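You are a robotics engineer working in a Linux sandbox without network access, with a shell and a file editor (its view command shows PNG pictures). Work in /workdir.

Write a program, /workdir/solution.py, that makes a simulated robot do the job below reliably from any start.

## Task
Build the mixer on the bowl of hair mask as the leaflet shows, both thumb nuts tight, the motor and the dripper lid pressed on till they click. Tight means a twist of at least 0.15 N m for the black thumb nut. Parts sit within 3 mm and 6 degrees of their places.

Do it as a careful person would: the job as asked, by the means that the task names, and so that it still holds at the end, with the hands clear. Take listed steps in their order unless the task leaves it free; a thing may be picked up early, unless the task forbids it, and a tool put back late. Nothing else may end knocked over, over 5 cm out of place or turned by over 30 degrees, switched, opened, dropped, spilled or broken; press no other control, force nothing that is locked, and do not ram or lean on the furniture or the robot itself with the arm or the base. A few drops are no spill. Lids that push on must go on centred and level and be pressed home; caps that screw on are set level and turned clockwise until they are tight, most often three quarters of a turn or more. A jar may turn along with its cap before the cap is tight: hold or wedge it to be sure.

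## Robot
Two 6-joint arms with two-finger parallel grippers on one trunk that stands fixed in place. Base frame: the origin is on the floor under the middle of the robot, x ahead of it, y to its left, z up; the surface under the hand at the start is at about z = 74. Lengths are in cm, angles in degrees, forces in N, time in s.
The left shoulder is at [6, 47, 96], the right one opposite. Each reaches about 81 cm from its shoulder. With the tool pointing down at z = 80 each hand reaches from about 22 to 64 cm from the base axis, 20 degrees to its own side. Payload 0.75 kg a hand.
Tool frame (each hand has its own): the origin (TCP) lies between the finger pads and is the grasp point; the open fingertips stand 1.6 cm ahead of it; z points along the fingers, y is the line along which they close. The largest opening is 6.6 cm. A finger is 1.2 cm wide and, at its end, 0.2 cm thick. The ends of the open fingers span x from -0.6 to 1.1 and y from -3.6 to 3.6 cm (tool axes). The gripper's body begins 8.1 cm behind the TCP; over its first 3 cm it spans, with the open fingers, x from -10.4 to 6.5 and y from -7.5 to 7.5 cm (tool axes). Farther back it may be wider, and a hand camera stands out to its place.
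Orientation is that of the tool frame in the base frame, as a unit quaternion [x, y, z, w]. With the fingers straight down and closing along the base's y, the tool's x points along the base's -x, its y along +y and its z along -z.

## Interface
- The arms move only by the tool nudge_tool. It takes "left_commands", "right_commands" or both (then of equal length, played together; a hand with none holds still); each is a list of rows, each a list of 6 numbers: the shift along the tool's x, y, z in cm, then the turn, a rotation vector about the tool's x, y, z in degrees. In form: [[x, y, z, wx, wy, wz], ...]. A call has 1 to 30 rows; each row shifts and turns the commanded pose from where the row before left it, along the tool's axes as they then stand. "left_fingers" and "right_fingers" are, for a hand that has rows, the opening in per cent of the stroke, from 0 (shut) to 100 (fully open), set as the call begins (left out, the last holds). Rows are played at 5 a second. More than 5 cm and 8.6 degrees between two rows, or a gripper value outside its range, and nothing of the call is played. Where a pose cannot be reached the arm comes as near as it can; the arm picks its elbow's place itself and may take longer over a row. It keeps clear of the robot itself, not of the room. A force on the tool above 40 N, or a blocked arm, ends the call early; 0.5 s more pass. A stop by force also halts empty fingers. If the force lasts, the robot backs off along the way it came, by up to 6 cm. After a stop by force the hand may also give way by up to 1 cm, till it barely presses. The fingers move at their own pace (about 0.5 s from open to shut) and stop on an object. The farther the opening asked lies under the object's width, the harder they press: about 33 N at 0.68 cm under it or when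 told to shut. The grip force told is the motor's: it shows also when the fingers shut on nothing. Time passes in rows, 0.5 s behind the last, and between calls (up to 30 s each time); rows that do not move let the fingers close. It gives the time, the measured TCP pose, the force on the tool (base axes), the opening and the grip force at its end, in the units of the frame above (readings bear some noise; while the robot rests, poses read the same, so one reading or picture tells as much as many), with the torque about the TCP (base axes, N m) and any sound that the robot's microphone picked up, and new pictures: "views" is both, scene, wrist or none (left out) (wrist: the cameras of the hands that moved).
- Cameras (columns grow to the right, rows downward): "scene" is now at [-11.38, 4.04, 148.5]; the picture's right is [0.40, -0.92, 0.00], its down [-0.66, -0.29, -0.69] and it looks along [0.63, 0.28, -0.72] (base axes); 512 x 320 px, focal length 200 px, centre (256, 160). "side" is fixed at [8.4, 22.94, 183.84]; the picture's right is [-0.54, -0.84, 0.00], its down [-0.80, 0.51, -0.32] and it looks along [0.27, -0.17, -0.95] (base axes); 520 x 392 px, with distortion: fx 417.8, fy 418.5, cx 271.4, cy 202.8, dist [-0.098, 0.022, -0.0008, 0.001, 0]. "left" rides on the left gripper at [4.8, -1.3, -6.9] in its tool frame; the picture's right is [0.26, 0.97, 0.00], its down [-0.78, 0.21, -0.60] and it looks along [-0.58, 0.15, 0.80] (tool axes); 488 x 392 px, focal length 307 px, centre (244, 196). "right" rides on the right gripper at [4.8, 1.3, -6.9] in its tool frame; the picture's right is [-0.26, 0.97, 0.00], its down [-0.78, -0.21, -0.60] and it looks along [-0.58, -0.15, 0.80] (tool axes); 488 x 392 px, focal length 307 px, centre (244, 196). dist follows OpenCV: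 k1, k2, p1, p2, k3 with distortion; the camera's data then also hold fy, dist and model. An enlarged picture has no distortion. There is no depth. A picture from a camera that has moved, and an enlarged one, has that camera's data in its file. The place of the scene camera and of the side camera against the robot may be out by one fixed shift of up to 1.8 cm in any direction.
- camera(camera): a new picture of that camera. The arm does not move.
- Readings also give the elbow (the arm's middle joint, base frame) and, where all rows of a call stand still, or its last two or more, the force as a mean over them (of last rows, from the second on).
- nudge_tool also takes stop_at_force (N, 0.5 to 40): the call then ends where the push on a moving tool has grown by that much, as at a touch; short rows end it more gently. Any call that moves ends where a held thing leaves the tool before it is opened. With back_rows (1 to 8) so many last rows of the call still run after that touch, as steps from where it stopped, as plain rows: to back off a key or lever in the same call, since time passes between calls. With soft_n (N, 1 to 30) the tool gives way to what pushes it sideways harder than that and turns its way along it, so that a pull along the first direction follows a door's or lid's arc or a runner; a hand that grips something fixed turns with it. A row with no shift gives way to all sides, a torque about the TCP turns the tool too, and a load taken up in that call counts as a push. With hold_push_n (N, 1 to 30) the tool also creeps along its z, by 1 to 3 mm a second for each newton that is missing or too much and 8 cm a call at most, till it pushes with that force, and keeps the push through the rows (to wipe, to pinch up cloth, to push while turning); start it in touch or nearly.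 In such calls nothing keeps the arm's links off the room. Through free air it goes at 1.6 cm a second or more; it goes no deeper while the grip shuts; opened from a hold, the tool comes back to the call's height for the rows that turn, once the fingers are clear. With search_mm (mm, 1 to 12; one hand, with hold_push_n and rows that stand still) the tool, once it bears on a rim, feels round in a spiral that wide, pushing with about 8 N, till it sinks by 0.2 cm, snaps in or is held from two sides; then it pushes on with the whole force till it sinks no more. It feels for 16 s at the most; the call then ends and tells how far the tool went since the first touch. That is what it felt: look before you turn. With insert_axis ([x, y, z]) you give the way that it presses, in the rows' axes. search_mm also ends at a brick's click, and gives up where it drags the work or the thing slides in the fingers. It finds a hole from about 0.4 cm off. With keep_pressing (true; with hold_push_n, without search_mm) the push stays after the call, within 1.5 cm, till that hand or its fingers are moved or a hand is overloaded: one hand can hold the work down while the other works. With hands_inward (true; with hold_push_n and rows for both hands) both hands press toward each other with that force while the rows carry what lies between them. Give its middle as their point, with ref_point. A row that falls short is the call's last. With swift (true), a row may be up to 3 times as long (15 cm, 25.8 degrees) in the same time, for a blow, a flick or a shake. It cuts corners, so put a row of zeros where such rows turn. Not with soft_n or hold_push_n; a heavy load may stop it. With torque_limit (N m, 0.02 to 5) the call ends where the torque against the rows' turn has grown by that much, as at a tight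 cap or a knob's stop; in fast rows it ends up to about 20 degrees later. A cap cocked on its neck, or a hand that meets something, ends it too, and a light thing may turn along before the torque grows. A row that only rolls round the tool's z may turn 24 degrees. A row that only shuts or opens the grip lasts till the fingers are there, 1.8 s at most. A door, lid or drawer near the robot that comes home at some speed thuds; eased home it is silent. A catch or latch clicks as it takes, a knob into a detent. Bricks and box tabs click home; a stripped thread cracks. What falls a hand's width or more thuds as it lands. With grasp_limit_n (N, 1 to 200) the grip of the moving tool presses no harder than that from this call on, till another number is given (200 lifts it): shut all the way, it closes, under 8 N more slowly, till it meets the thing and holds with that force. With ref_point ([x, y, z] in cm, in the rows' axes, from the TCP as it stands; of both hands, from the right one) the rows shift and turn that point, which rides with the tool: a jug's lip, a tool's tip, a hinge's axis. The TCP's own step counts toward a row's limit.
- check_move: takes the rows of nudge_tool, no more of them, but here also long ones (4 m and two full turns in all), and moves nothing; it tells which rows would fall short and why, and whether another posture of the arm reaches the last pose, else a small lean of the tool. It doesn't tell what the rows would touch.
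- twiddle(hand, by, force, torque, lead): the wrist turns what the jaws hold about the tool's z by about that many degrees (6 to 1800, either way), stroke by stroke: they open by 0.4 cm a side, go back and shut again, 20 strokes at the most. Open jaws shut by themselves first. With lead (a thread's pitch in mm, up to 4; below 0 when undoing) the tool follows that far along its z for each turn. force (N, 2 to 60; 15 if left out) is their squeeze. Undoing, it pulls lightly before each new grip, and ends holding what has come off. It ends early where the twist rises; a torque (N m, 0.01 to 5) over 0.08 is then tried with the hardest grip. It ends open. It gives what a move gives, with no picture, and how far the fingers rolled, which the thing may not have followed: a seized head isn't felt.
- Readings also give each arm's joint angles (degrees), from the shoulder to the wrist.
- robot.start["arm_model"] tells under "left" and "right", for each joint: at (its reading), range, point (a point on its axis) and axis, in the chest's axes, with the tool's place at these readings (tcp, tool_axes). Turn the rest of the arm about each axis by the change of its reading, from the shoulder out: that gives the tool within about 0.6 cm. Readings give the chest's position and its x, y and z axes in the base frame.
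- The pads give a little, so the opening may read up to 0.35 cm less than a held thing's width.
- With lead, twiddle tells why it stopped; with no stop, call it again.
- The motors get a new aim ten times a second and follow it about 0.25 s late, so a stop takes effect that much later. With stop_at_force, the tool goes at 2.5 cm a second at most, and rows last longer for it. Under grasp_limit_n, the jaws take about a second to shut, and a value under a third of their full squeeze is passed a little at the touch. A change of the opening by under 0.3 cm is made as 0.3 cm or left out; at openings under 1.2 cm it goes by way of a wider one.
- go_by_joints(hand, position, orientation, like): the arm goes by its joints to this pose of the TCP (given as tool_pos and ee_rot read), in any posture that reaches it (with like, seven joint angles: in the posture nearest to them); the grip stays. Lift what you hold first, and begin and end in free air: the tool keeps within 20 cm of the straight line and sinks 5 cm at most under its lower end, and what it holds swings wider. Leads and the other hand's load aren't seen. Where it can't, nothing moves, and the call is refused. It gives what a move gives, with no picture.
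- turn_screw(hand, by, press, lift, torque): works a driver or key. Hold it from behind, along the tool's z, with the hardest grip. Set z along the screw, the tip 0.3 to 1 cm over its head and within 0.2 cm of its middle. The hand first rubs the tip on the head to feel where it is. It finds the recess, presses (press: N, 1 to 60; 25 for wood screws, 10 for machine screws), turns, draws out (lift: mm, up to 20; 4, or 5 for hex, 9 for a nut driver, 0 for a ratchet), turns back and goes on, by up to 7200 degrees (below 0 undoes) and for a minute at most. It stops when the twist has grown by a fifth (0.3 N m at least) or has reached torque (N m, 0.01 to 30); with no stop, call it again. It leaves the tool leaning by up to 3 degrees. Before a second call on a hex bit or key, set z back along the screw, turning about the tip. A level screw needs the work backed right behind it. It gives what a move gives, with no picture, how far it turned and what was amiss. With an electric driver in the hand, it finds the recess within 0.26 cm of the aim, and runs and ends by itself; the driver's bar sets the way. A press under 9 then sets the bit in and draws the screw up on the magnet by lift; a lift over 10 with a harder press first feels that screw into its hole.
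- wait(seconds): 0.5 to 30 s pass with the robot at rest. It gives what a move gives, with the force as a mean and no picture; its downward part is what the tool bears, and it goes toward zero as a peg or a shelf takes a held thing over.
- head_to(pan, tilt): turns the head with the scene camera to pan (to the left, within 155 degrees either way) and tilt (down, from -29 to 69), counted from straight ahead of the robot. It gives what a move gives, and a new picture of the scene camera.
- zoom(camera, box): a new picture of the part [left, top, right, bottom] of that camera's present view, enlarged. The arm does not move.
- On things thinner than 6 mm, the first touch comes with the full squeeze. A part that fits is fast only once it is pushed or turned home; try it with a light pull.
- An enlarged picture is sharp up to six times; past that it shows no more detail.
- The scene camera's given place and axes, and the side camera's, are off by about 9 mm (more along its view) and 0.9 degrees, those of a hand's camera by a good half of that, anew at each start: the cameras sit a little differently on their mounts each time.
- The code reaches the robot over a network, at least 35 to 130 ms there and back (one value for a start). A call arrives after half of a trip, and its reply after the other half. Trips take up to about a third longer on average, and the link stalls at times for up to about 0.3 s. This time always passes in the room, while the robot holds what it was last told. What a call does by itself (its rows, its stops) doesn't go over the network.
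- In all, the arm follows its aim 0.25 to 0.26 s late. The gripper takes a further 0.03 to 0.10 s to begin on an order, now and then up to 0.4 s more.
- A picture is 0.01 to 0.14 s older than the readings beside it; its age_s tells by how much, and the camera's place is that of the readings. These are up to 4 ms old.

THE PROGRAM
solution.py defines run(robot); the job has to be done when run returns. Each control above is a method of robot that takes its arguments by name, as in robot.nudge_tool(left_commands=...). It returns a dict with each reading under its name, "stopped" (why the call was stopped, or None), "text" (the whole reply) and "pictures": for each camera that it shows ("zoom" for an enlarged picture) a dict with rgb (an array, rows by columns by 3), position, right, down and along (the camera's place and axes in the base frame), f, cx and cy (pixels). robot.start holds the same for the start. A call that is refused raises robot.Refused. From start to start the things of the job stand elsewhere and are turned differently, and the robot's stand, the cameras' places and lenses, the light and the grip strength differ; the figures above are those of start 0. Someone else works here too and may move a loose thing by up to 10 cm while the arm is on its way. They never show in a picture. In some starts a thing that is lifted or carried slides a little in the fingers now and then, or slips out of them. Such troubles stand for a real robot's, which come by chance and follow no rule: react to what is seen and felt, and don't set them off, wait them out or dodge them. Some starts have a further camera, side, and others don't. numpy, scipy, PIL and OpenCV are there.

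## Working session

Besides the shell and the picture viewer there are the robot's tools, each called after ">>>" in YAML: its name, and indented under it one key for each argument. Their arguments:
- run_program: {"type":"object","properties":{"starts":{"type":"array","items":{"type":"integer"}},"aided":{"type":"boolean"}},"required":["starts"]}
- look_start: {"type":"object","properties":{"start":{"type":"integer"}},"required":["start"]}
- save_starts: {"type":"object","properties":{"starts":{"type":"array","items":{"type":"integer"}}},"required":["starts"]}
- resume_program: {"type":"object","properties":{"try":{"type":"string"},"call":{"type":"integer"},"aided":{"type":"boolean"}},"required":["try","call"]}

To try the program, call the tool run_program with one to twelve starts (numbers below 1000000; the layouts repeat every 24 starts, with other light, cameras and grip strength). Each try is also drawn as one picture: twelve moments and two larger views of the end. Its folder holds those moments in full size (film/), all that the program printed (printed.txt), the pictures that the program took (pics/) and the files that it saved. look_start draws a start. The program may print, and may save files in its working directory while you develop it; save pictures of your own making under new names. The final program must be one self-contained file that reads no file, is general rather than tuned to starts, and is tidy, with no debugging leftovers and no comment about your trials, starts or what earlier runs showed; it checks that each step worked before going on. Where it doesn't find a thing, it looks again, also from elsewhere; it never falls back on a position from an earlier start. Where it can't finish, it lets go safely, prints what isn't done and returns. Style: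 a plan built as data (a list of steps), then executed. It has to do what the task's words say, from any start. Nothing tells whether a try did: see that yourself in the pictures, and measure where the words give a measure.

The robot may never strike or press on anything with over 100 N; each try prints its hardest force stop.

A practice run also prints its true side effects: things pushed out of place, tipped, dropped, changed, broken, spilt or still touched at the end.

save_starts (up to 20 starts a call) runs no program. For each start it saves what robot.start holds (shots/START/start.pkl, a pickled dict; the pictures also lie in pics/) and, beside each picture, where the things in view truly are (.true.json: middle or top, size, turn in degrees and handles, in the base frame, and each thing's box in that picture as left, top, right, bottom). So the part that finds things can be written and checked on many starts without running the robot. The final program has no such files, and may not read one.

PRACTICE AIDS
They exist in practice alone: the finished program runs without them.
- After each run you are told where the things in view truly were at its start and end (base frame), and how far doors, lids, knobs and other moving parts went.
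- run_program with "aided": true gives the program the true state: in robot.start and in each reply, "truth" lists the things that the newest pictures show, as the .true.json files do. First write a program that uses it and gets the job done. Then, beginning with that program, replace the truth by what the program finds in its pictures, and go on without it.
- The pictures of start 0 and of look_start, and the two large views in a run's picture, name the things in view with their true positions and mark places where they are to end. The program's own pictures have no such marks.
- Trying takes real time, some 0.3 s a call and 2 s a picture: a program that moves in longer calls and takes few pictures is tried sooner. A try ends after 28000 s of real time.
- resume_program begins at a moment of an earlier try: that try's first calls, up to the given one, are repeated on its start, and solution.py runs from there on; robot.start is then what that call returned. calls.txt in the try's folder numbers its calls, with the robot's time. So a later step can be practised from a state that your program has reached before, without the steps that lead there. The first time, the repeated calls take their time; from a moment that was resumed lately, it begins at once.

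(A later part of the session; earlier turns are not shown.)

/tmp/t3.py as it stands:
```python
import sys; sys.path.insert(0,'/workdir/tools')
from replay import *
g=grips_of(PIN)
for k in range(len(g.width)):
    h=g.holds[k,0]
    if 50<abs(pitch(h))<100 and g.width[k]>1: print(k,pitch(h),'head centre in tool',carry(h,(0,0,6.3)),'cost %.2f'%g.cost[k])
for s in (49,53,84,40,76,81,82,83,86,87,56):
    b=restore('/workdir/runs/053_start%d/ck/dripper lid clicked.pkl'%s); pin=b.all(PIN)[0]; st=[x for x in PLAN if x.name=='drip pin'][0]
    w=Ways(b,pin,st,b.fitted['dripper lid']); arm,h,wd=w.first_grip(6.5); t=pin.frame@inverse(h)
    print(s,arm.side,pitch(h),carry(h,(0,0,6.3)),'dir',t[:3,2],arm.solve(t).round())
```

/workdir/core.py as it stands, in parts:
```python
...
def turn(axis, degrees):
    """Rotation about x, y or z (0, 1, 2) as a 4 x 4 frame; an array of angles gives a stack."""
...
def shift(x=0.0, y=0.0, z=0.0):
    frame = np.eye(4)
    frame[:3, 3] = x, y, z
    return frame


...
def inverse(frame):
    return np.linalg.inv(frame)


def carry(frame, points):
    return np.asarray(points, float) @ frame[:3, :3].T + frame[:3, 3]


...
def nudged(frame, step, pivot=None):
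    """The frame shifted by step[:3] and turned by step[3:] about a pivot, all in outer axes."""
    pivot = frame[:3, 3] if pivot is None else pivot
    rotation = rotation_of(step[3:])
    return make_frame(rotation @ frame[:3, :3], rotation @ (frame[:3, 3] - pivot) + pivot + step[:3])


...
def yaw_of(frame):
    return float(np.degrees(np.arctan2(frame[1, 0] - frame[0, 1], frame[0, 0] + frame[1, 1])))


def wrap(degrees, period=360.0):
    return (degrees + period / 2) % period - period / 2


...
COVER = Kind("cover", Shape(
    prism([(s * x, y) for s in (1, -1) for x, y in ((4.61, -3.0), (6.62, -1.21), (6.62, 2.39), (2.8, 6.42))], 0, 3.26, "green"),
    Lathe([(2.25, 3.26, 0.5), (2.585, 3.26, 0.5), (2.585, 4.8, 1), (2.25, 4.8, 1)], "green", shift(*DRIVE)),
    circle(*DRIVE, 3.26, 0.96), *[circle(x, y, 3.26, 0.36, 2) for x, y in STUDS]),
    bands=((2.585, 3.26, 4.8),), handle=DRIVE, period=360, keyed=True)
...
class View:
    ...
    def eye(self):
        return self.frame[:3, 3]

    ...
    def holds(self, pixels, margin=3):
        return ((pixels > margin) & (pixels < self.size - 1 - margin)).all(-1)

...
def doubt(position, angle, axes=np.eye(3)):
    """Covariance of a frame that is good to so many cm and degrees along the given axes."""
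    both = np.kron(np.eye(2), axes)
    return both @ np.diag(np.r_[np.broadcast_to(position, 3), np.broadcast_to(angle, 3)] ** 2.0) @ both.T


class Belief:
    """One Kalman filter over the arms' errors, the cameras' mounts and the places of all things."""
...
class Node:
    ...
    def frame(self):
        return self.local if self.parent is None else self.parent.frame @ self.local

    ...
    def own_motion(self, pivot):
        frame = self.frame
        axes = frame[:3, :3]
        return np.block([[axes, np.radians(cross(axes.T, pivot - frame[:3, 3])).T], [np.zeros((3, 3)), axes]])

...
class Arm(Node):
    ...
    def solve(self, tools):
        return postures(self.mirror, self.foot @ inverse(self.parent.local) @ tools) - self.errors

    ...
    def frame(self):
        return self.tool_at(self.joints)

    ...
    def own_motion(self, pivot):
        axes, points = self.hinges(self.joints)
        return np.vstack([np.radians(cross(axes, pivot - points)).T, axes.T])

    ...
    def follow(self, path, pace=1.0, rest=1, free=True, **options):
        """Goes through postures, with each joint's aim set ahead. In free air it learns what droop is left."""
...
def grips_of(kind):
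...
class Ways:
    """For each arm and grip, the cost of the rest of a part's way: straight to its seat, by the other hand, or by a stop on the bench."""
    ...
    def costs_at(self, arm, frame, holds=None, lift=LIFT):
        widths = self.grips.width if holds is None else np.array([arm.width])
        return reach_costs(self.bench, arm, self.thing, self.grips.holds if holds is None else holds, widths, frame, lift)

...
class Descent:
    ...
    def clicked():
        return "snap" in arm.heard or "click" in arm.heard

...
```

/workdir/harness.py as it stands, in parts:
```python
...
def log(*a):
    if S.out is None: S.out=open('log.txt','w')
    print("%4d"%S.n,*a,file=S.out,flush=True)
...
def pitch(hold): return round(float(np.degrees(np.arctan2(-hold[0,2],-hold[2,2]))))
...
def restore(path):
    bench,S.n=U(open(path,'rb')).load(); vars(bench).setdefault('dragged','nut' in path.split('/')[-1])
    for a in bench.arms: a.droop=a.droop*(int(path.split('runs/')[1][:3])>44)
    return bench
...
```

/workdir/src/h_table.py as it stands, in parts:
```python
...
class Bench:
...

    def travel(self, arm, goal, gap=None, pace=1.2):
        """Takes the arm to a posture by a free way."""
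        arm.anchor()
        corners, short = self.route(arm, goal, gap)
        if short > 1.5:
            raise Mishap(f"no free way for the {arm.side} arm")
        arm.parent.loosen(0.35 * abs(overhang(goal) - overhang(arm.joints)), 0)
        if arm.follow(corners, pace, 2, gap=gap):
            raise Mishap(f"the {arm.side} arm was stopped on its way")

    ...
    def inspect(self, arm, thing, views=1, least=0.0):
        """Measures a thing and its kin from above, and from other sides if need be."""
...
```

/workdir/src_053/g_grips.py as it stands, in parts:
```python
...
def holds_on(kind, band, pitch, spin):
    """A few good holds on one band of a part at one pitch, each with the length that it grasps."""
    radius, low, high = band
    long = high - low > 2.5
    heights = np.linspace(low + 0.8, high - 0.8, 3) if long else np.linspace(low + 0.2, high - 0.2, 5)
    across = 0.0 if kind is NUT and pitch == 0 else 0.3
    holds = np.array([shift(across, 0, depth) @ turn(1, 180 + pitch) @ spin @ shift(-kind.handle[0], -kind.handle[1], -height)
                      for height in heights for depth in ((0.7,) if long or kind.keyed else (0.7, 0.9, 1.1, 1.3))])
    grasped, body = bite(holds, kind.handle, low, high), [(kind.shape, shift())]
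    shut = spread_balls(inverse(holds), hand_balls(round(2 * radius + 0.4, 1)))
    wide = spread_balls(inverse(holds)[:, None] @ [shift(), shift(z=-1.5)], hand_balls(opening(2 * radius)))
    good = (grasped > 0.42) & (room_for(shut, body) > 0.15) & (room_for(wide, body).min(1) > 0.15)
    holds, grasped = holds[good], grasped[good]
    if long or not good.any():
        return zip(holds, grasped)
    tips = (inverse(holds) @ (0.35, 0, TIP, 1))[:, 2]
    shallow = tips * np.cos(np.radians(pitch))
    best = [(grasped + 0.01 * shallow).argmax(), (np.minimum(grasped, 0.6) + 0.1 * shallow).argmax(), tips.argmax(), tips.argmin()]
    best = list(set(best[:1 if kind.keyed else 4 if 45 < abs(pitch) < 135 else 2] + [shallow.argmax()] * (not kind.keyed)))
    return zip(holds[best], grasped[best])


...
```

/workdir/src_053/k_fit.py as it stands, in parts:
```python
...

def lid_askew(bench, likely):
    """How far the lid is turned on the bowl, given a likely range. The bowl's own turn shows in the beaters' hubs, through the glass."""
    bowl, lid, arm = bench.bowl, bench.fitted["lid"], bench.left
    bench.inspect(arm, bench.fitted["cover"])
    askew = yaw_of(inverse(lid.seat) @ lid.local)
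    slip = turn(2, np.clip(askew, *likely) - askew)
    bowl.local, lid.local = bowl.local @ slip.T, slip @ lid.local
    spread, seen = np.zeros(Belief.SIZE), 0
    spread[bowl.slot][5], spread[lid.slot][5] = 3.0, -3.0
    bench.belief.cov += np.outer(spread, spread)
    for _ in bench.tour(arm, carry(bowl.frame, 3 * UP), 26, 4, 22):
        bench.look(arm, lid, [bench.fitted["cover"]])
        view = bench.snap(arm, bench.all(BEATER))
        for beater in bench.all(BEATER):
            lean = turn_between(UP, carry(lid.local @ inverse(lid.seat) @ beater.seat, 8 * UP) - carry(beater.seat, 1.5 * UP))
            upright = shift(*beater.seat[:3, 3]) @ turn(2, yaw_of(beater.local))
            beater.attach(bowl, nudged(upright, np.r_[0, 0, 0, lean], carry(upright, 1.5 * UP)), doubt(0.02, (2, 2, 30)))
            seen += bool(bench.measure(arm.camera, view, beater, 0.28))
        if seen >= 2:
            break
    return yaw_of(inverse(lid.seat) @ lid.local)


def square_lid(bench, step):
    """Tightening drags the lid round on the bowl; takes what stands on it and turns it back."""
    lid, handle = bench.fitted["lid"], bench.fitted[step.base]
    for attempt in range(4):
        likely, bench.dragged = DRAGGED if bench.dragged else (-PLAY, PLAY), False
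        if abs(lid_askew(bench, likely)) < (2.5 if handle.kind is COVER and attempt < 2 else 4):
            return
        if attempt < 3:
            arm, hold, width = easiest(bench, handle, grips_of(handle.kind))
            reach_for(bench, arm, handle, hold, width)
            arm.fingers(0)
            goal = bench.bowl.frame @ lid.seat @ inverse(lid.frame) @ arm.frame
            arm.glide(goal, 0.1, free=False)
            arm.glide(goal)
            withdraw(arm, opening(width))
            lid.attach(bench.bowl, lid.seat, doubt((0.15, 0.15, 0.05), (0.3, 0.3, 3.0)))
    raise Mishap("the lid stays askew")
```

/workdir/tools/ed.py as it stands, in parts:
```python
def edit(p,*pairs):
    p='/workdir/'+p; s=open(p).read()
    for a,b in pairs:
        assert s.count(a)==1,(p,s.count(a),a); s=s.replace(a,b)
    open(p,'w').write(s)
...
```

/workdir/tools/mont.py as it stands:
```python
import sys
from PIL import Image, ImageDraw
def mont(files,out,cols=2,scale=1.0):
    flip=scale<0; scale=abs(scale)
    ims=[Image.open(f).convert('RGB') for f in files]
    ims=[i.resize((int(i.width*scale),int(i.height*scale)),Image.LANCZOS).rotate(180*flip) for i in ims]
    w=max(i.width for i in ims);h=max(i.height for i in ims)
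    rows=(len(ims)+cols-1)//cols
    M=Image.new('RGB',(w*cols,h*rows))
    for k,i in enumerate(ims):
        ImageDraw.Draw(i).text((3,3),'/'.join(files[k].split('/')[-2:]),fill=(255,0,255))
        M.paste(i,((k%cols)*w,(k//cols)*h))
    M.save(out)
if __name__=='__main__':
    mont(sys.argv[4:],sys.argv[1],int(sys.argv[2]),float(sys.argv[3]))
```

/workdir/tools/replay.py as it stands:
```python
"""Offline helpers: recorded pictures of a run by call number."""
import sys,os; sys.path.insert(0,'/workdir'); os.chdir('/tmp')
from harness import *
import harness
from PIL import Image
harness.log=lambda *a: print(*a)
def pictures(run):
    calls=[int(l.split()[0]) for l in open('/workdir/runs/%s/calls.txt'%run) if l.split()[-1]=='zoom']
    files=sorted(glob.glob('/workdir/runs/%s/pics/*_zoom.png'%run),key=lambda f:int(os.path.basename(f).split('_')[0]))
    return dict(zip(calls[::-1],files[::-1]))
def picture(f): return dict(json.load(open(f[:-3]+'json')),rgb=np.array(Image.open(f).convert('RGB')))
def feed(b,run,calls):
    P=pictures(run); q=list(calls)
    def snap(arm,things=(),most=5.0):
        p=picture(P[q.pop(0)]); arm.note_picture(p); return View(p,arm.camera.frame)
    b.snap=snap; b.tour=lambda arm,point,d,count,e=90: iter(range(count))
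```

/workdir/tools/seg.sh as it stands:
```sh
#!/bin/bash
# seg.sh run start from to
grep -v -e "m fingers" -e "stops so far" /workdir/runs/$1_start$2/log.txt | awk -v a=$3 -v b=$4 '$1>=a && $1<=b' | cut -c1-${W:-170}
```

```bash
cd /workdir && W=200 tools/seg.sh 053 49 806 837; W=200 tools/seg.sh 053 49 1094 1103; ls runs/053_start49/m | awk -F_ '$1>=806 && $1<=837 || $1>=1094'
```

```text
 806   m l thumb nut score 0.50 seen 208 step [ 0.    0.02 -0.13 -1.2  -0.24 -0.01] chi 2 true [ 0.25 -0.02 -0.07] tilt 0.5/0
 806 SEAT thumb nut [ 0.   -0.11  1.16]
 806 CHECKPOINT thumb nut 1 still tight call 806 real 3472 cpu 380 robot 1599.3
 806 STEP lid square on the bowl
 806  travel left [ 43.  -1. 104.  -0.  63. 132.] short -0.5
 808   m l cover score 0.66 seen 237 step [-0.01  0.01 -0.09 -0.13  0.09  0.19] chi 1 true [ 0.33  0.05 -0.11] tilt 0.3/0
 808   m l lid score 0.41 seen 162 step [ 0.04  0.01 -0.11 -0.55 -0.29 -0.26] chi 9 true [ 0.34 -0.02  0.06] tilt 0.3/0
 808   m l thumb nut score 0.64 seen 181 step [ 0.04  0.02 -0.02  0.17  0.07 -0.01] chi 1 true [ 0.27 -0.03 -0.03] tilt 0.5/0
 808   m l thumb nut score 0.61 seen 176 step [ 0.02  0.02 -0.01 -0.5   0.05  0.09] chi 2 true [ 0.34  0.07 -0.08] tilt 0.8/0
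 808  travel left [-27.  38.  82.  50.  96. 140.] short -0.1
 810   m l lid score 0.58 seen 152 step [-0.04  0.02 -0.11 -0.25 -0.12 -0.69] chi 4 true [ 0.35 -0.01  0.05] tilt 0.1/0
 810   m l cover score 0.51 seen 217 step [-0.09 -0.13  0.14  0.4   0.67  0.36] chi 46 true [ 0.32  0.06 -0.08] tilt 0.1/0
 811   m l beater score 0.32 seen 60 step [0.69 0.85 0.35 0.23 2.63 4.95] chi 9 true [ 0.63  0.9  -0.01] tilt 9.4/3
 811   m FAIL l beater score 0.28 seen 109 step [-0.42 -1.5  -0.25  1.12 -5.58  0.84] chi 32 true [ 0.47  0.63 -0.01] tilt 13.6/2
 811  travel left [ 10.  53.  46.  36. 107. 133.] short -0.1
 813   m l lid score 0.53 seen 164 step [-0.02 -0.18  0.03 -0.03 -0.08 -0.38] chi 2 true [ 0.33 -0.03  0.01] tilt 0.3/0
 813   m l cover score 0.53 seen 196 step [-0.11 -0.04  0.01  0.45  0.33  0.48] chi 14 true [ 0.3   0.03 -0.09] tilt 0.1/0
 814  travel left [ 58.  54.  40. -18. 112. 115.] short -0.1
 816   m l lid score 0.54 seen 163 step [ 0.04  0.05 -0.02 -0.09 -0.36  0.47] chi 4 true [ 0.33 -0.03  0.  ] tilt 0.3/0
 816   m l cover score 0.49 seen 225 step [-0.02  0.08  0.01  0.28  0.25 -0.13] chi 6 true [ 0.31  0.03 -0.09] tilt 0.2/0
 817  travel left [ 40.  46.  47.  -2. 103. 160.] short -0.4
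 819   m l lid score 0.47 seen 164 step [-0.    0.02 -0.06 -0.16  0.04  0.35] chi 2 true [ 0.36 -0.04 -0.  ] tilt 0.3/0
 819   m l cover score 0.68 seen 167 step [-0.09  0.08 -0.08  0.18  0.13 -0.39] chi 5 true [ 0.33  0.01 -0.09] tilt 0.2/0
 820 ASKEW -8.7 bowl 72.1 lid 63.4 [('mixer bowl', -107.0), ('bowl lid', 63.0)]
 820  travel left [ 29.  11. 104.  15.  69.  72.] short -0.0
 822   m l cover score 0.47 seen 180 step [-0.11 -0.   -0.16  0.01 -0.19 -0.02] chi 7 true [ 0.23 -0.   -0.1 ] tilt 0.2/0
 825   settle [ 0.04  0.06  0.08  0.1  -0.15 -0.34]
 827   fingers left 0 -> 5.05 33.2
 828   moved mixer bowl [38.0, 20.5, 78.4] -107.0 -> [38.1, 21.0, 78.4] -104.0
 830   fingers left 6.2 -> 6.17 0.0
 831  travel left [32.  9. 90. 14. 85. 59.] short -0.2
 833   m l cover score 0.66 seen 252 step [-0.22 -0.75 -0.2  -0.42  0.33 -1.99] chi 13 true [ 0.26  0.01 -0.12] tilt 0.4/0
 833   m l lid score 0.42 seen 180 step [ 0.02 -0.03 -0.02 -0.02 -0.07  0.  ] chi 1 true [ 0.31  0.03 -0.02] tilt 0.4/0
 833   m l thumb nut score 0.64 seen 150 step [ 0.02  0.05 -0.1   0.2  -0.03  0.02] chi 1 true [ 0.29  0.04 -0.06] tilt 0.3/0
 833   m l thumb nut score 0.60 seen 150 step [-0.01  0.01  0.03 -0.05  0.37  0.01] chi 2 true [ 0.25  0.   -0.13] tilt 0.7/0
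 833  travel left [-26.  38.  83.  50.  95. 140.] short -0.2
 835   m l lid score 0.61 seen 154 step [ 0.    0.02 -0.07 -0.34  0.02 -0.85] chi 5 true [ 0.3   0.04 -0.02] tilt 0.2/0
 835   m l cover score 0.50 seen 214 step [-0.04 -0.08  0.07  0.13  0.51  0.54] chi 13 true [ 0.28  0.02 -0.08] tilt 0.2/0
 836   m l beater score 0.30 seen 36 step [-0.43 -0.31 -0.1   0.28 -0.99 -0.35] chi 4 true [-0.04  0.34 -0.08] tilt 4.3/2
 836   m l beater score 0.36 seen 116 step [-0.29 -0.5  -0.1  -2.09  0.21  9.54] chi 12 true [ 0.56  0.3  -0.03] tilt 1.3/1
 836 ASKEW 1.5 bowl 68.2 lid 69.7 [('mixer bowl', -104.0), ('bowl lid', 70.0)]
 836 CHECKPOINT lid square on the bowl call 836 real 3559 cpu 384 robot 1649.8
 836 STEP motor
 836  travel left [ 35.   1. 101.  12.  70.  91.] short -0.2
1094   m r drip pin score 0.71 seen 56 step [ 0.17  0.2  -0.19  0.19 -0.11  0.04] chi 3 true [ 0.28  0.15 -0.2 ] tilt 0.3/0
1094 SEAT drip pin [ 0.09 -0.11  0.33]
1094 CHECKPOINT drip pin call 1094 real 4176 cpu 432 robot 2068.8
1094 STEP lid still square
1094  travel left [ 13.  25.  81.  36. 100.  40.] short -0.5
1096   m l cover score 0.55 seen 183 step [-0.09  0.02 -0.02 -0.12 -0.17  0.02] chi 1 true [ 0.26 -0.02 -0.15] tilt 0.4/0
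1096   m l lid score 0.35 seen 65 step [ 0.01  0.01  0.06 -0.21 -0.12  0.42] chi 2 true [ 0.3  -0.   -0.09] tilt 0.5/0
1096   m l motor score 0.67 seen 161 step [ 0.05  0.07  0.07 -0.11 -0.05 -0.02] chi 3 true [ 0.24 -0.04 -0.07] tilt 0.4/0
1096   m l dripper score 0.64 seen 29 step [-0.   -0.06  0.07  0.01 -0.01 -0.17] chi 3 true [ 0.24 -0.05 -0.1 ] tilt 0.2/0
1096   m l dripper lid score 0.71 seen 163 step [-0.03  0.02  0.07  0.3  -0.28 -0.02] chi 3 true [ 0.22 -0.05 -0.08] tilt 0.3/0
1096   m l thumb nut score 0.55 seen 167 step [ 0.01  0.02 -0.03 -0.03 -0.02 -0.04] chi 1 true [ 0.28 -0.1  -0.05] tilt 0.3/0
1096   m l thumb nut score 0.55 seen 189 step [-0.05 -0.03 -0.05  0.09  0.01 -0.11] chi 1 true [ 0.23 -0.02 -0.11] tilt 0.5/0
1096  travel left [ -22.   11.  125.   43.   72. -137.] short -0.2
1098   m l lid score 0.62 seen 106 step [ 0.03  0.04 -0.09 -0.36 -0.33 -0.01] chi 9 true [ 0.32  0.03 -0.1 ] tilt 0.3/0
1098   m l cover score 0.46 seen 195 step [ 0.01 -0.07 -0.01  0.05  0.08  0.5 ] chi 1 true [ 0.3  -0.01 -0.17] tilt 0.4/0
1099   m l beater score 0.39 seen 100 step [-0.08 -0.36 -0.12 -3.43  1.13 -1.17] chi 14 true [ 0.36  0.38 -0.08] tilt 1.7/1
1099  travel left [  -3.   49.   56.   29.  110. -123.] short -0.2
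1101   m l lid score 0.63 seen 97 step [ 0.02  0.05  0.06 -0.28 -0.02 -0.01] chi 2 true [ 0.42  0.18 -0.13] tilt 0.2/0
1101   m l cover score 0.40 seen 175 step [ 0.01 -0.01 -0.   -0.07  0.39 -0.13] chi 5 true [ 0.4   0.16 -0.19] tilt 0.2/0
1102   m l beater score 0.35 seen 101 step [-0.14 -0.25 -0.15 -1.13  0.2   1.42] chi 3 true [ 0.42  0.28 -0.1 ] tilt 2.3/1
1102 ASKEW 0.6 bowl 69.7 lid 70.4 [('mixer bowl', -104.0), ('bowl lid', 70.0)]
1102 CHECKPOINT lid still square call 1102 real 4189 cpu 433 robot 2082.1
1102  travel left [-20. -15. 100.   0.  85. -90.] short -0.4
1103  travel right [ -5. -15. 100.   0.  85.  66.] short -0.3
0806_thumbnut.jpg
0808_bluegear.jpg
0808_bowl.jpg
0808_cover.jpg
0808_lid.jpg
0808_thumbnut.jpg
0810_cover.jpg
0810_lid.jpg
0811_beater.jpg
0813_cover.jpg
0813_lid.jpg
0814_beater.jpg
0816_cover.jpg
0816_lid.jpg
0819_cover.jpg
0819_lid.jpg
0822_cover.jpg
0833_bluegear.jpg
0833_cover.jpg
0833_lid.jpg
0833_thumbnut.jpg
0835_cover.jpg
0835_lid.jpg
0836_beater.jpg
1094_drippin.jpg
1096_cover.jpg
1096_dripper.jpg
1096_dripperlid.jpg
1096_lid.jpg
1096_motor.jpg
1096_thumbnut.jpg
1098_cover.jpg
1098_lid.jpg
1099_beater.jpg
1101_cover.jpg
1101_lid.jpg
1102_beater.jpg
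```

```bash
cd /workdir && cat src/e_belief.py; python3 tools/mont.py /tmp/m.png 4 1 runs/053_start49/m/0811_beater.jpg runs/053_start49/m/0836_beater.jpg runs/053_start49/m/1099_beater.jpg runs/053_start49/m/1102_beater.jpg
```

```text
# ---------------------------------------------------------------- what is known, and how well


def doubt(position, angle, axes=np.eye(3)):
    """Covariance of a frame that is good to so many cm and degrees along the given axes."""
    both = np.kron(np.eye(2), axes)
    return both @ np.diag(np.r_[np.broadcast_to(position, 3), np.broadcast_to(angle, 3)] ** 2.0) @ both.T


class Belief:
    """One Kalman filter over the arms' errors, the cameras' mounts and the places of all things."""

    SIZE = 6 * (len(STOCK) + 7)

    def __init__(self):
        self.nodes, self.cov = [], np.zeros((self.SIZE, self.SIZE))

    def enrol(self, node):
        self.nodes.append(node)
        return slice(6 * len(self.nodes) - 6, 6 * len(self.nodes))

    def reset(self, node, spread):
        self.cov[node.slot] = self.cov[:, node.slot] = 0
        self.cov[node.slot, node.slot] = spread

    def state(self):
        return self.cov.copy(), [dict(vars(node)) for node in self.nodes]

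    def go_back(self, state):
        """Returns to a state. The robot must have rested since."""
        self.cov = state[0]
        for node, figures in zip(self.nodes, state[1]):
            vars(node).update(figures)

    @contextmanager
    def trial(self):
        """Whatever is taken in within this block is forgotten afterwards."""
        before = self.state()
        yield
        self.go_back(before)

    def absorb(self, slopes, before, step, after):
        """Takes in that slopes @ state, known to within before, turned out to be step to within after."""
        gain = self.cov @ slopes.T @ np.linalg.inv(before)
        for node, change in zip(self.nodes, (gain @ step).reshape(-1, 6)):
            node.correct(change)
        self.cov -= gain @ (before - after) @ gain.T
        self.cov = (self.cov + self.cov.T) / 2


class Node:
    """An uncertain frame that rides on its parent, or stands in the room."""

    def __init__(self, belief, parent, local, spread):
        self.belief, self.slot = belief, belief.enrol(self)
        self.attach(parent, local, spread)

    def attach(self, parent, local, spread):
        self.parent, self.local = parent, local
        self.belief.reset(self, spread)

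    @property
    def frame(self):
        return self.local if self.parent is None else self.parent.frame @ self.local

    def loosen(self, position, angle):
        """Allows for an unseen movement; the figures are along the room's axes."""
        self.belief.cov[self.slot, self.slot] += doubt(position, angle, self.frame[:3, :3].T)

    def correct(self, change):
        self.local = self.local @ make_frame(rotation_of(change[3:]), change[:3])

    def own_motion(self, pivot):
        frame = self.frame
        axes = frame[:3, :3]
        return np.block([[axes, np.radians(cross(axes.T, pivot - frame[:3, 3])).T], [np.zeros((3, 3)), axes]])

    def motion(self, pivot):
        """How the body point at pivot shifts and turns with each figure of the belief."""
        slopes = np.zeros((6, Belief.SIZE)) if self.parent is None else self.parent.motion(pivot)
        slopes[:, self.slot] = self.own_motion(pivot)
        return slopes


class Thing(Node):
    """A part, a board or the leaflet. While it is missing, it stays an obstacle where it was last seen."""

    def __init__(self, belief, kind):
        super().__init__(belief, None, shift(), doubt(1.0, 1.0))
        self.kind, self.missing, self.false_places, self.leads, self.failed_grips = kind, True, [], [], []
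        self.seat, self.clicked, self.tries = None, False, 0

    def put(self, frame, camera, position, angle):
        """Sets it where a camera saw it on a known level, so that it shares that camera's error."""
        self.attach(None, frame, np.zeros((6, 6)))
        ray, slopes, cov = self.centre - camera.frame[:3, 3], camera.motion(self.centre), self.belief.cov
        slopes[:3] -= np.outer(ray / ray[2], slopes[2])
        slopes[3:5] = 0
        slopes = np.linalg.solve(self.own_motion(self.centre), slopes)
        shared = slopes @ cov
        cov[self.slot], cov[:, self.slot], cov[self.slot, self.slot] = shared, shared.T, shared @ slopes.T
        self.loosen(position, angle)
        self.missing = False

    def stir(self, position, angle):
        """Allows for the ways in which it may have moved: between the pads, or along what carries it, but never as far as its twin."""
        if isinstance(self.parent, Arm):
            back = inverse(self.local)
            lever = np.block([[np.eye(3), np.radians(cross(np.eye(3), -carry(back, PAD))).T], [np.zeros((3, 3)), np.eye(3)]])
            spread = doubt(position * np.array([1, 0.4, 1]), angle * np.array([0.6, 1, 0.6]), back[:3, :3])
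            self.belief.cov[self.slot, self.slot] += lever @ spread @ lever.T
        elif self.parent is None:
            self.loosen(position * np.array([1, 1, 0.15]), angle * np.array([0.05, 0.05, 1]))
        else:
            play = 1.0 if self.kind is LID else 0.3
            lean = 0.6 * angle if self.kind is DRIPPER and angle > 4 else 0.1 * min(angle, 4.0)
            self.loosen(min(position, 0.3) * np.array([play, play, 0.2]), (lean, lean, 0.5 * min(angle, 4.0)))
            if STOCK.count(self.kind) > 1:
                position, angle = min(position, 0.3), min(angle, 4.0)
            self.parent.stir(*(position, angle) if self.parent.parent or position > 0.5 else (0.1 * position, 0.03 * angle))

    @property
    def out_of_pads(self):
        """Whether it counts as held, though the fingers would not touch it."""
        if not isinstance(self.parent, Arm):
            return False
        pads = PAD + np.outer((0.5, -0.5), (0, self.parent.gap, 0))
        return self.kind.shape.distance(carry(inverse(self.local), pads)).max() > 0.9

    @property
    def root(self):
        return self.parent.root if isinstance(self.parent, Thing) else self

    @property
    def body(self):
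        return self.kind.shape, self.frame

    @property
    def screen(self):
        """The body as it hides others; a board must not hide the foot of what stands on it."""
        return self.kind.shape, shift(z=-0.6 * (self.kind in BOARDS)) @ self.frame

    @property
    def centre(self):
        return carry(self.frame, self.kind.shape.centre)
```

View /tmp/m.png

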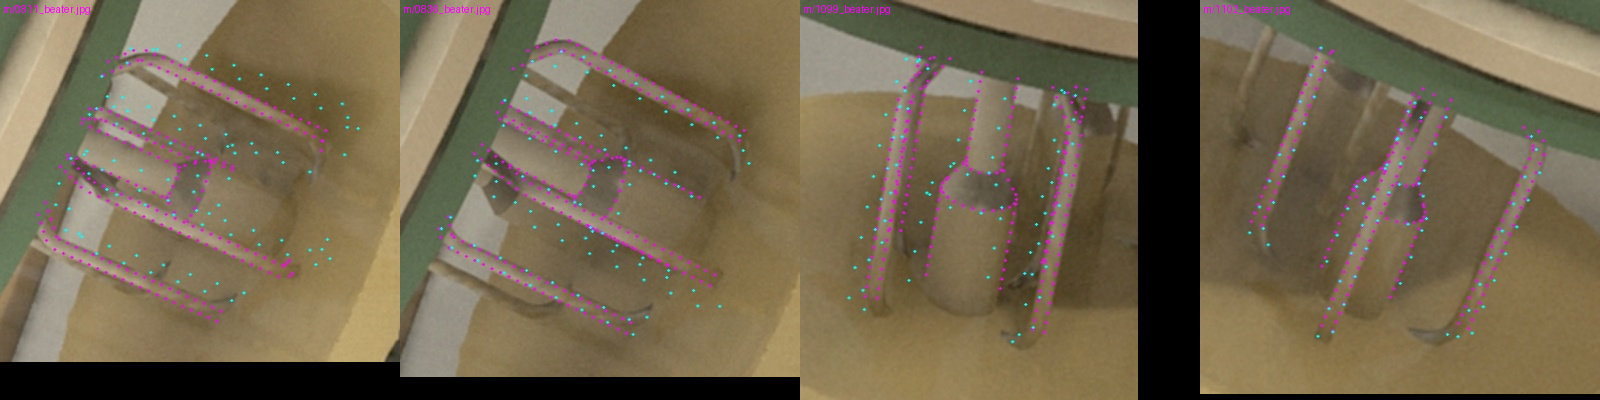

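```bash
cd /workdir && python3 - <<'E'
import sys; sys.path.insert(0,'/workdir/tools')
from ed import edit
edit('src/g_grips.py',
("""    shallow = tips * np.cos(np.radians(pitch))
    best = [(grasped + 0.01 * shallow).argmax(), (np.minimum(grasped, 0.6) + 0.1 * shallow).argmax(), tips.argmax(), tips.argmin()]
""","""    shallow, enough = tips * np.cos(np.radians(pitch)), 0.9 if kind.slender else 0.6
    best = [(grasped + 0.01 * shallow).argmax(), (np.minimum(grasped, enough) + 0.1 * shallow).argmax(), tips.argmax(), tips.argmin()]
"""))
edit('src/k_fit.py',
('''def lid_askew(bench, likely):
    """How far the lid is turned on the bowl, given a likely range. The bowl's own turn shows in the beaters' hubs, through the glass."""
    bowl, lid, arm = bench.bowl, bench.fitted["lid"], bench.left
    bench.inspect(arm, bench.fitted["cover"])
    askew = yaw_of(inverse(lid.seat) @ lid.local)
    slip = turn(2, np.clip(askew, *likely) - askew)
    bowl.local, lid.local = bowl.local @ slip.T, slip @ lid.local
    spread, seen = np.zeros(Belief.SIZE), 0
    spread[bowl.slot][5], spread[lid.slot][5] = 3.0, -3.0
    bench.belief.cov += np.outer(spread, spread)
''','''def centre_bowl(lid, likely):
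    """The bowl is hard to see under its lid; takes it to be centred there, and turned within a likely range."""
    bowl, belief, askew = lid.parent, lid.belief, yaw_of(inverse(lid.seat) @ lid.local)
    slip = turn(2, np.clip(askew, *likely) - askew) @ shift(*-lid.local[:2, 3])
    bowl.local, lid.local = bowl.local @ inverse(slip), slip @ lid.local
    under, centring = np.zeros((Belief.SIZE, 6)), np.eye(Belief.SIZE)
    under[lid.slot], under[bowl.slot] = np.eye(6), -np.linalg.solve(bowl.own_motion(lid.centre), lid.own_motion(lid.centre))
    centring[:, lid.slot] -= under * (1, 1, 0, 0, 0, 0)
    belief.cov = centring @ belief.cov @ centring.T + under @ doubt((0.1, 0.1, 0), (0, 0, 3)) @ under.T


def lid_askew(bench, likely):
    """How far the lid is turned on the bowl. The bowl's own turn shows in the beaters' hubs, through the glass."""
    bowl, lid, arm, seen = bench.bowl, bench.fitted["lid"], bench.left, 0
    bench.inspect(arm, bench.fitted["cover"])
    centre_bowl(lid, likely)
'''),
('''        if abs(lid_askew(bench, likely)) < (2.5 if handle.kind is COVER and attempt < 2 else 4):
''','''        askew = lid_askew(bench, likely)
        if abs(askew) < (2.5 if handle.kind is COVER and attempt < 2 else 4):
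'''),
('''            goal = bench.bowl.frame @ lid.seat @ inverse(lid.frame) @ arm.frame
''','''            goal = nudged(arm.frame, np.r_[0, 0, 0, 0, 0, -askew], lid.frame[:3, 3])
'''))
edit('src/h_table.py',
("""        if short > 1.5:
""","""        if short > 2.1:
"""),
("""        if arm.follow(corners, pace, 2, gap=gap):
""","""        if arm.follow(corners, 1.2 if short < 0.8 else 0.5, 2, gap=gap):
"""),
("def travel(self, arm, goal, gap=None, pace=1.2):","def travel(self, arm, goal, gap=None):"),
('''"""Takes the arm to a posture by a free way."""''','''"""Takes the arm to a posture by a free way, slowly where that is narrow."""'''))
E
grep -n "travel(" src/*.py | grep -v "def " | cut -c1-170; python3 tools/build.py; python3 /tmp/t3.py | tail -11
```

```text
src/h_table.py:224:            self.travel(arm, goal)
src/h_table.py:248:            self.travel(arm, options[best], STROKE)
src/h_takestock.py:132:            bench.travel(arm, options[np.min(apart, 0).argmax() if looks else 0], gap)
src/j_hands.py:56:    bench.travel(arm, arm.solve(goal(BACK)), opening(width))
src/j_hands.py:86:    bench.travel(arm, arm.solve(shift(z=LIFT) @ frame @ inverse(thing.local)))
src/j_hands.py:115:    bench.travel(arm, arm.solve(shift(z=LIFT) @ tool))
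src/j_hands.py:163:    bench.travel(giver, joints)
src/j_hands.py:169:    bench.travel(taker, taker.solve(goal(5)), width + AJAR)
src/k_fit.py:46:        self.bench.travel(self.arm, self.arm.solve(self.tool(self.step.entry + 2)))
src/k_fit.py:229:    bench.travel(arm, over_nut(arm, nut, BACK), NUT_GAP)
src/k_fit.py:233:        bench.travel(arm, over_nut(arm, nut, BACK), NUT_GAP)
49 right -75 [-0.23  0.    1.44] dir [-0.    0.97 -0.26] [13. 57. 77. 84. 71. 50.]
53 right -75 [-0.23  0.    1.44] dir [-0.    0.97 -0.26] [15. 60. 70. 88. 70. 54.]
84 right -75 [-0.23  0.    1.44] dir [ 0.25  0.93 -0.26] [ 7. 56. 79. 89. 66. 51.]
40 right 45 [0.69 0.   1.49] dir [-0.18  0.68 -0.71] [  22.   58.   52.   44.   72. -101.]
76 right -75 [-0.23  0.    1.44] dir [ 0.18  0.95 -0.26] [ 9. 61. 67. 88. 66. 52.]
81 right 0 [0.3  0.   1.45] dir [-0.  0. -1.] [33. 53. 50. -7. 77. 58.]
82 right -60 [0.07 0.   1.43] dir [-0.    0.87 -0.5 ] [12. 60. 58. 67. 68. 69.]
83 right -45 [-0.09  0.    1.29] dir [-0.33  0.63 -0.71] [ 6. 57. 54. 41. 89. 64.]
86 right -30 [0.02 0.   1.38] dir [ 0.36 -0.35 -0.87] [ 40.  52.  57. -27.  72. -84.]
87 right 45 [0.69 0.   1.49] dir [ 0.    0.71 -0.71] [ 16.  58.  51.  45.  64. -92.]
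56 right 45 [0.69 0.   1.49] dir [ 0.04  0.71 -0.71] [ 22.  57.  53.  47.  56. -89.]
```

```bash
cd /workdir && cat > /tmp/t5.py <<'E'
import sys; sys.path.insert(0,'/workdir/tools')
from replay import *
import re
harness.log=lambda *a: None
for s in (49,56,40,76,53,78,81,82,83,84,86,87):
    run='053_start%d'%s; L=open('/workdir/runs/%s/log.txt'%run).read().split('\n')
    a=[int(l.split()[0]) for l in L if 'STEP lid square on' in l][0]
    asks=[l for l in L if 'ASKEW' in l]; e=int(asks[0].split()[0])
    b=restore('/workdir/runs/%s/ck/thumb nut 1 still tight.pkl'%run)
    P=pictures(run); calls=sorted(c for c in P if a<c<=e)
    feed(b,run,calls)
    old=b.tour; b.tour=lambda arm,point,d,count,e=90: iter(range(count if e==90 else (len(calls)-1)//2))
    try: r=core.lid_askew(b,DRAGGED)
    except Exception as x: r=np.nan; print(repr(x))
    y=[float(v) for v in re.findall(r"', (-?[\d.]+)\)",asks[0])]
    print(s,'now %.1f'%r,'was',asks[0].split()[2],'true',wrap(y[1]-y[0],180), 'sd %.1f'%np.sqrt(b.belief.cov[b.fitted['lid'].slot,b.fitted['lid'].slot][5,5]))
E
python3 /tmp/t5.py
```

```text
49 now -8.3 was -8.7 true -10.0 sd 2.3
56 now -11.1 was -12.0 true -12.0 sd 2.4
40 now -3.9 was -3.3 true -5.0 sd 0.8
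76 now -8.7 was -8.5 true -10.0 sd 0.6
53 now -8.1 was -7.7 true -9.0 sd 3.0
78 now -10.1 was -8.9 true -11.0 sd 0.6
81 now -10.7 was -10.2 true -10.0 sd 2.0
82 now -6.5 was -6.9 true -7.0 sd 0.8
83 now -9.0 was -9.0 true -11.0 sd 0.6
84 now -10.3 was -12.5 true -10.0 sd 1.5
86 now -9.0 was -8.5 true -10.0 sd 0.9
87 now -12.5 was -12.0 true -12.0 sd 1.4
```

```bash
cd /workdir && cat > /tmp/t6.py <<'E'
import sys; sys.path.insert(0,'/workdir/tools')
from replay import *
g=grips_of(PIN)
for s in (49,81):
    b=restore('/workdir/runs/053_start%d/ck/dripper lid clicked.pkl'%s); pin=b.all(PIN)[0]; st=[x for x in PLAN if x.name=='drip pin'][0]
    w=Ways(b,pin,st,b.fitted['dripper lid']); arm=b.right
    take=w.costs_at(arm,pin.frame,lift=6.5).min(1)
    print(s,pin.frame[:3,3],b.boards[0].frame[:3,3])
    for k in range(len(g.width)):
        h=g.holds[k,0]
        if abs(pitch(h))<100 and g.width[k]>1 and np.isfinite(take[k]): print(k,pitch(h),carry(h,(0,0,6.3)),'grip %.2f take %.2f rest %.2f'%(g.cost[k],take[k],w.rest[arm][k]))
E
python3 /tmp/t6.py
```

```text
49 [ 55.07 -16.01  74.8 ] [44.76 -8.27 74.05]
22 -75 [-0.23  0.    0.84] grip 1.29 take 2.91 rest 7.81
23 -75 [-0.23  0.    1.44] grip 2.75 take 1.57 rest 6.72
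27 -60 [-0.18  0.    1.58] grip 2.75 take 1.01 rest 17.19
28 -60 [0.07 0.   1.43] grip 1.02 take 2.69 rest 16.10
29 -45 [-0.09  0.    1.29] grip 1.29 take 2.36 rest inf
30 -45 [-0.09  0.    1.69] grip 4.36 take 0.89 rest inf
33 -30 [0.02 0.   1.78] grip 6.51 take 0.75 rest inf
34 -30 [0.02 0.   1.38] grip 1.02 take 2.64 rest inf
35 -15 [0.16 0.   1.43] grip 1.29 take 2.08 rest inf
36 -15 [0.16 0.   1.83] grip 7.54 take 0.63 rest inf
38 0 [0.3  0.   1.45] grip 1.41 take 3.79 rest inf
39 0 [0.3  0.   1.85] grip 8.79 take 3.46 rest inf
41 15 [0.44 0.   1.43] grip 1.29 take 2.17 rest inf
42 15 [0.44 0.   1.83] grip 7.54 take 0.58 rest inf
45 30 [0.57 0.   1.78] grip 6.51 take 0.75 rest inf
47 45 [0.69 0.   1.49] grip 1.41 take 1.50 rest inf
48 45 [0.69 0.   1.69] grip 4.36 take 1.01 rest inf
51 60 [0.78 0.   1.58] grip 2.02 take 1.18 rest 44.67
56 75 [0.83 0.   1.44] grip 2.23 take 1.42 rest 24.01
60 90 [0.85 0.   0.7 ] grip 1.41 take 3.93 rest 23.64
81 [ 54.3  -17.09  74.8 ] [ 43.23 -11.23  74.  ]
22 -75 [-0.23  0.    0.84] grip 1.29 take 2.85 rest inf
23 -75 [-0.23  0.    1.44] grip 2.75 take 1.51 rest inf
27 -60 [-0.18  0.    1.58] grip 2.75 take 0.83 rest inf
28 -60 [0.07 0.   1.43] grip 1.02 take 1.60 rest inf
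29 -45 [-0.09  0.    1.29] grip 1.29 take 1.44 rest inf
30 -45 [-0.09  0.    1.69] grip 4.36 take 0.73 rest inf
33 -30 [0.02 0.   1.78] grip 6.51 take 0.62 rest inf
34 -30 [0.02 0.   1.38] grip 1.02 take 1.49 rest inf
35 -15 [0.16 0.   1.43] grip 1.29 take 1.28 rest inf
36 -15 [0.16 0.   1.83] grip 7.54 take 0.54 rest inf
38 0 [0.3  0.   1.45] grip 1.41 take 0.96 rest inf
39 0 [0.3  0.   1.85] grip 8.79 take 0.47 rest inf
41 15 [0.44 0.   1.43] grip 1.29 take 1.31 rest inf
42 15 [0.44 0.   1.83] grip 7.54 take 0.49 rest inf
45 30 [0.57 0.   1.78] grip 6.51 take 0.63 rest inf
46 30 [0.57 0.   1.38] grip 1.02 take 1.72 rest inf
47 45 [0.69 0.   1.49] grip 1.41 take 1.11 rest inf
48 45 [0.69 0.   1.69] grip 4.36 take 0.83 rest inf
51 60 [0.78 0.   1.58] grip 2.02 take 0.97 rest inf
53 60 [0.53 0.   1.43] grip 0.88 take 2.13 rest inf
56 75 [0.83 0.   1.44] grip 2.23 take 1.20 rest inf
57 75 [0.56 0.   1.37] grip 0.88 take 2.25 rest inf
60 90 [0.85 0.   0.7 ] grip 1.41 take 3.26 rest inf
```

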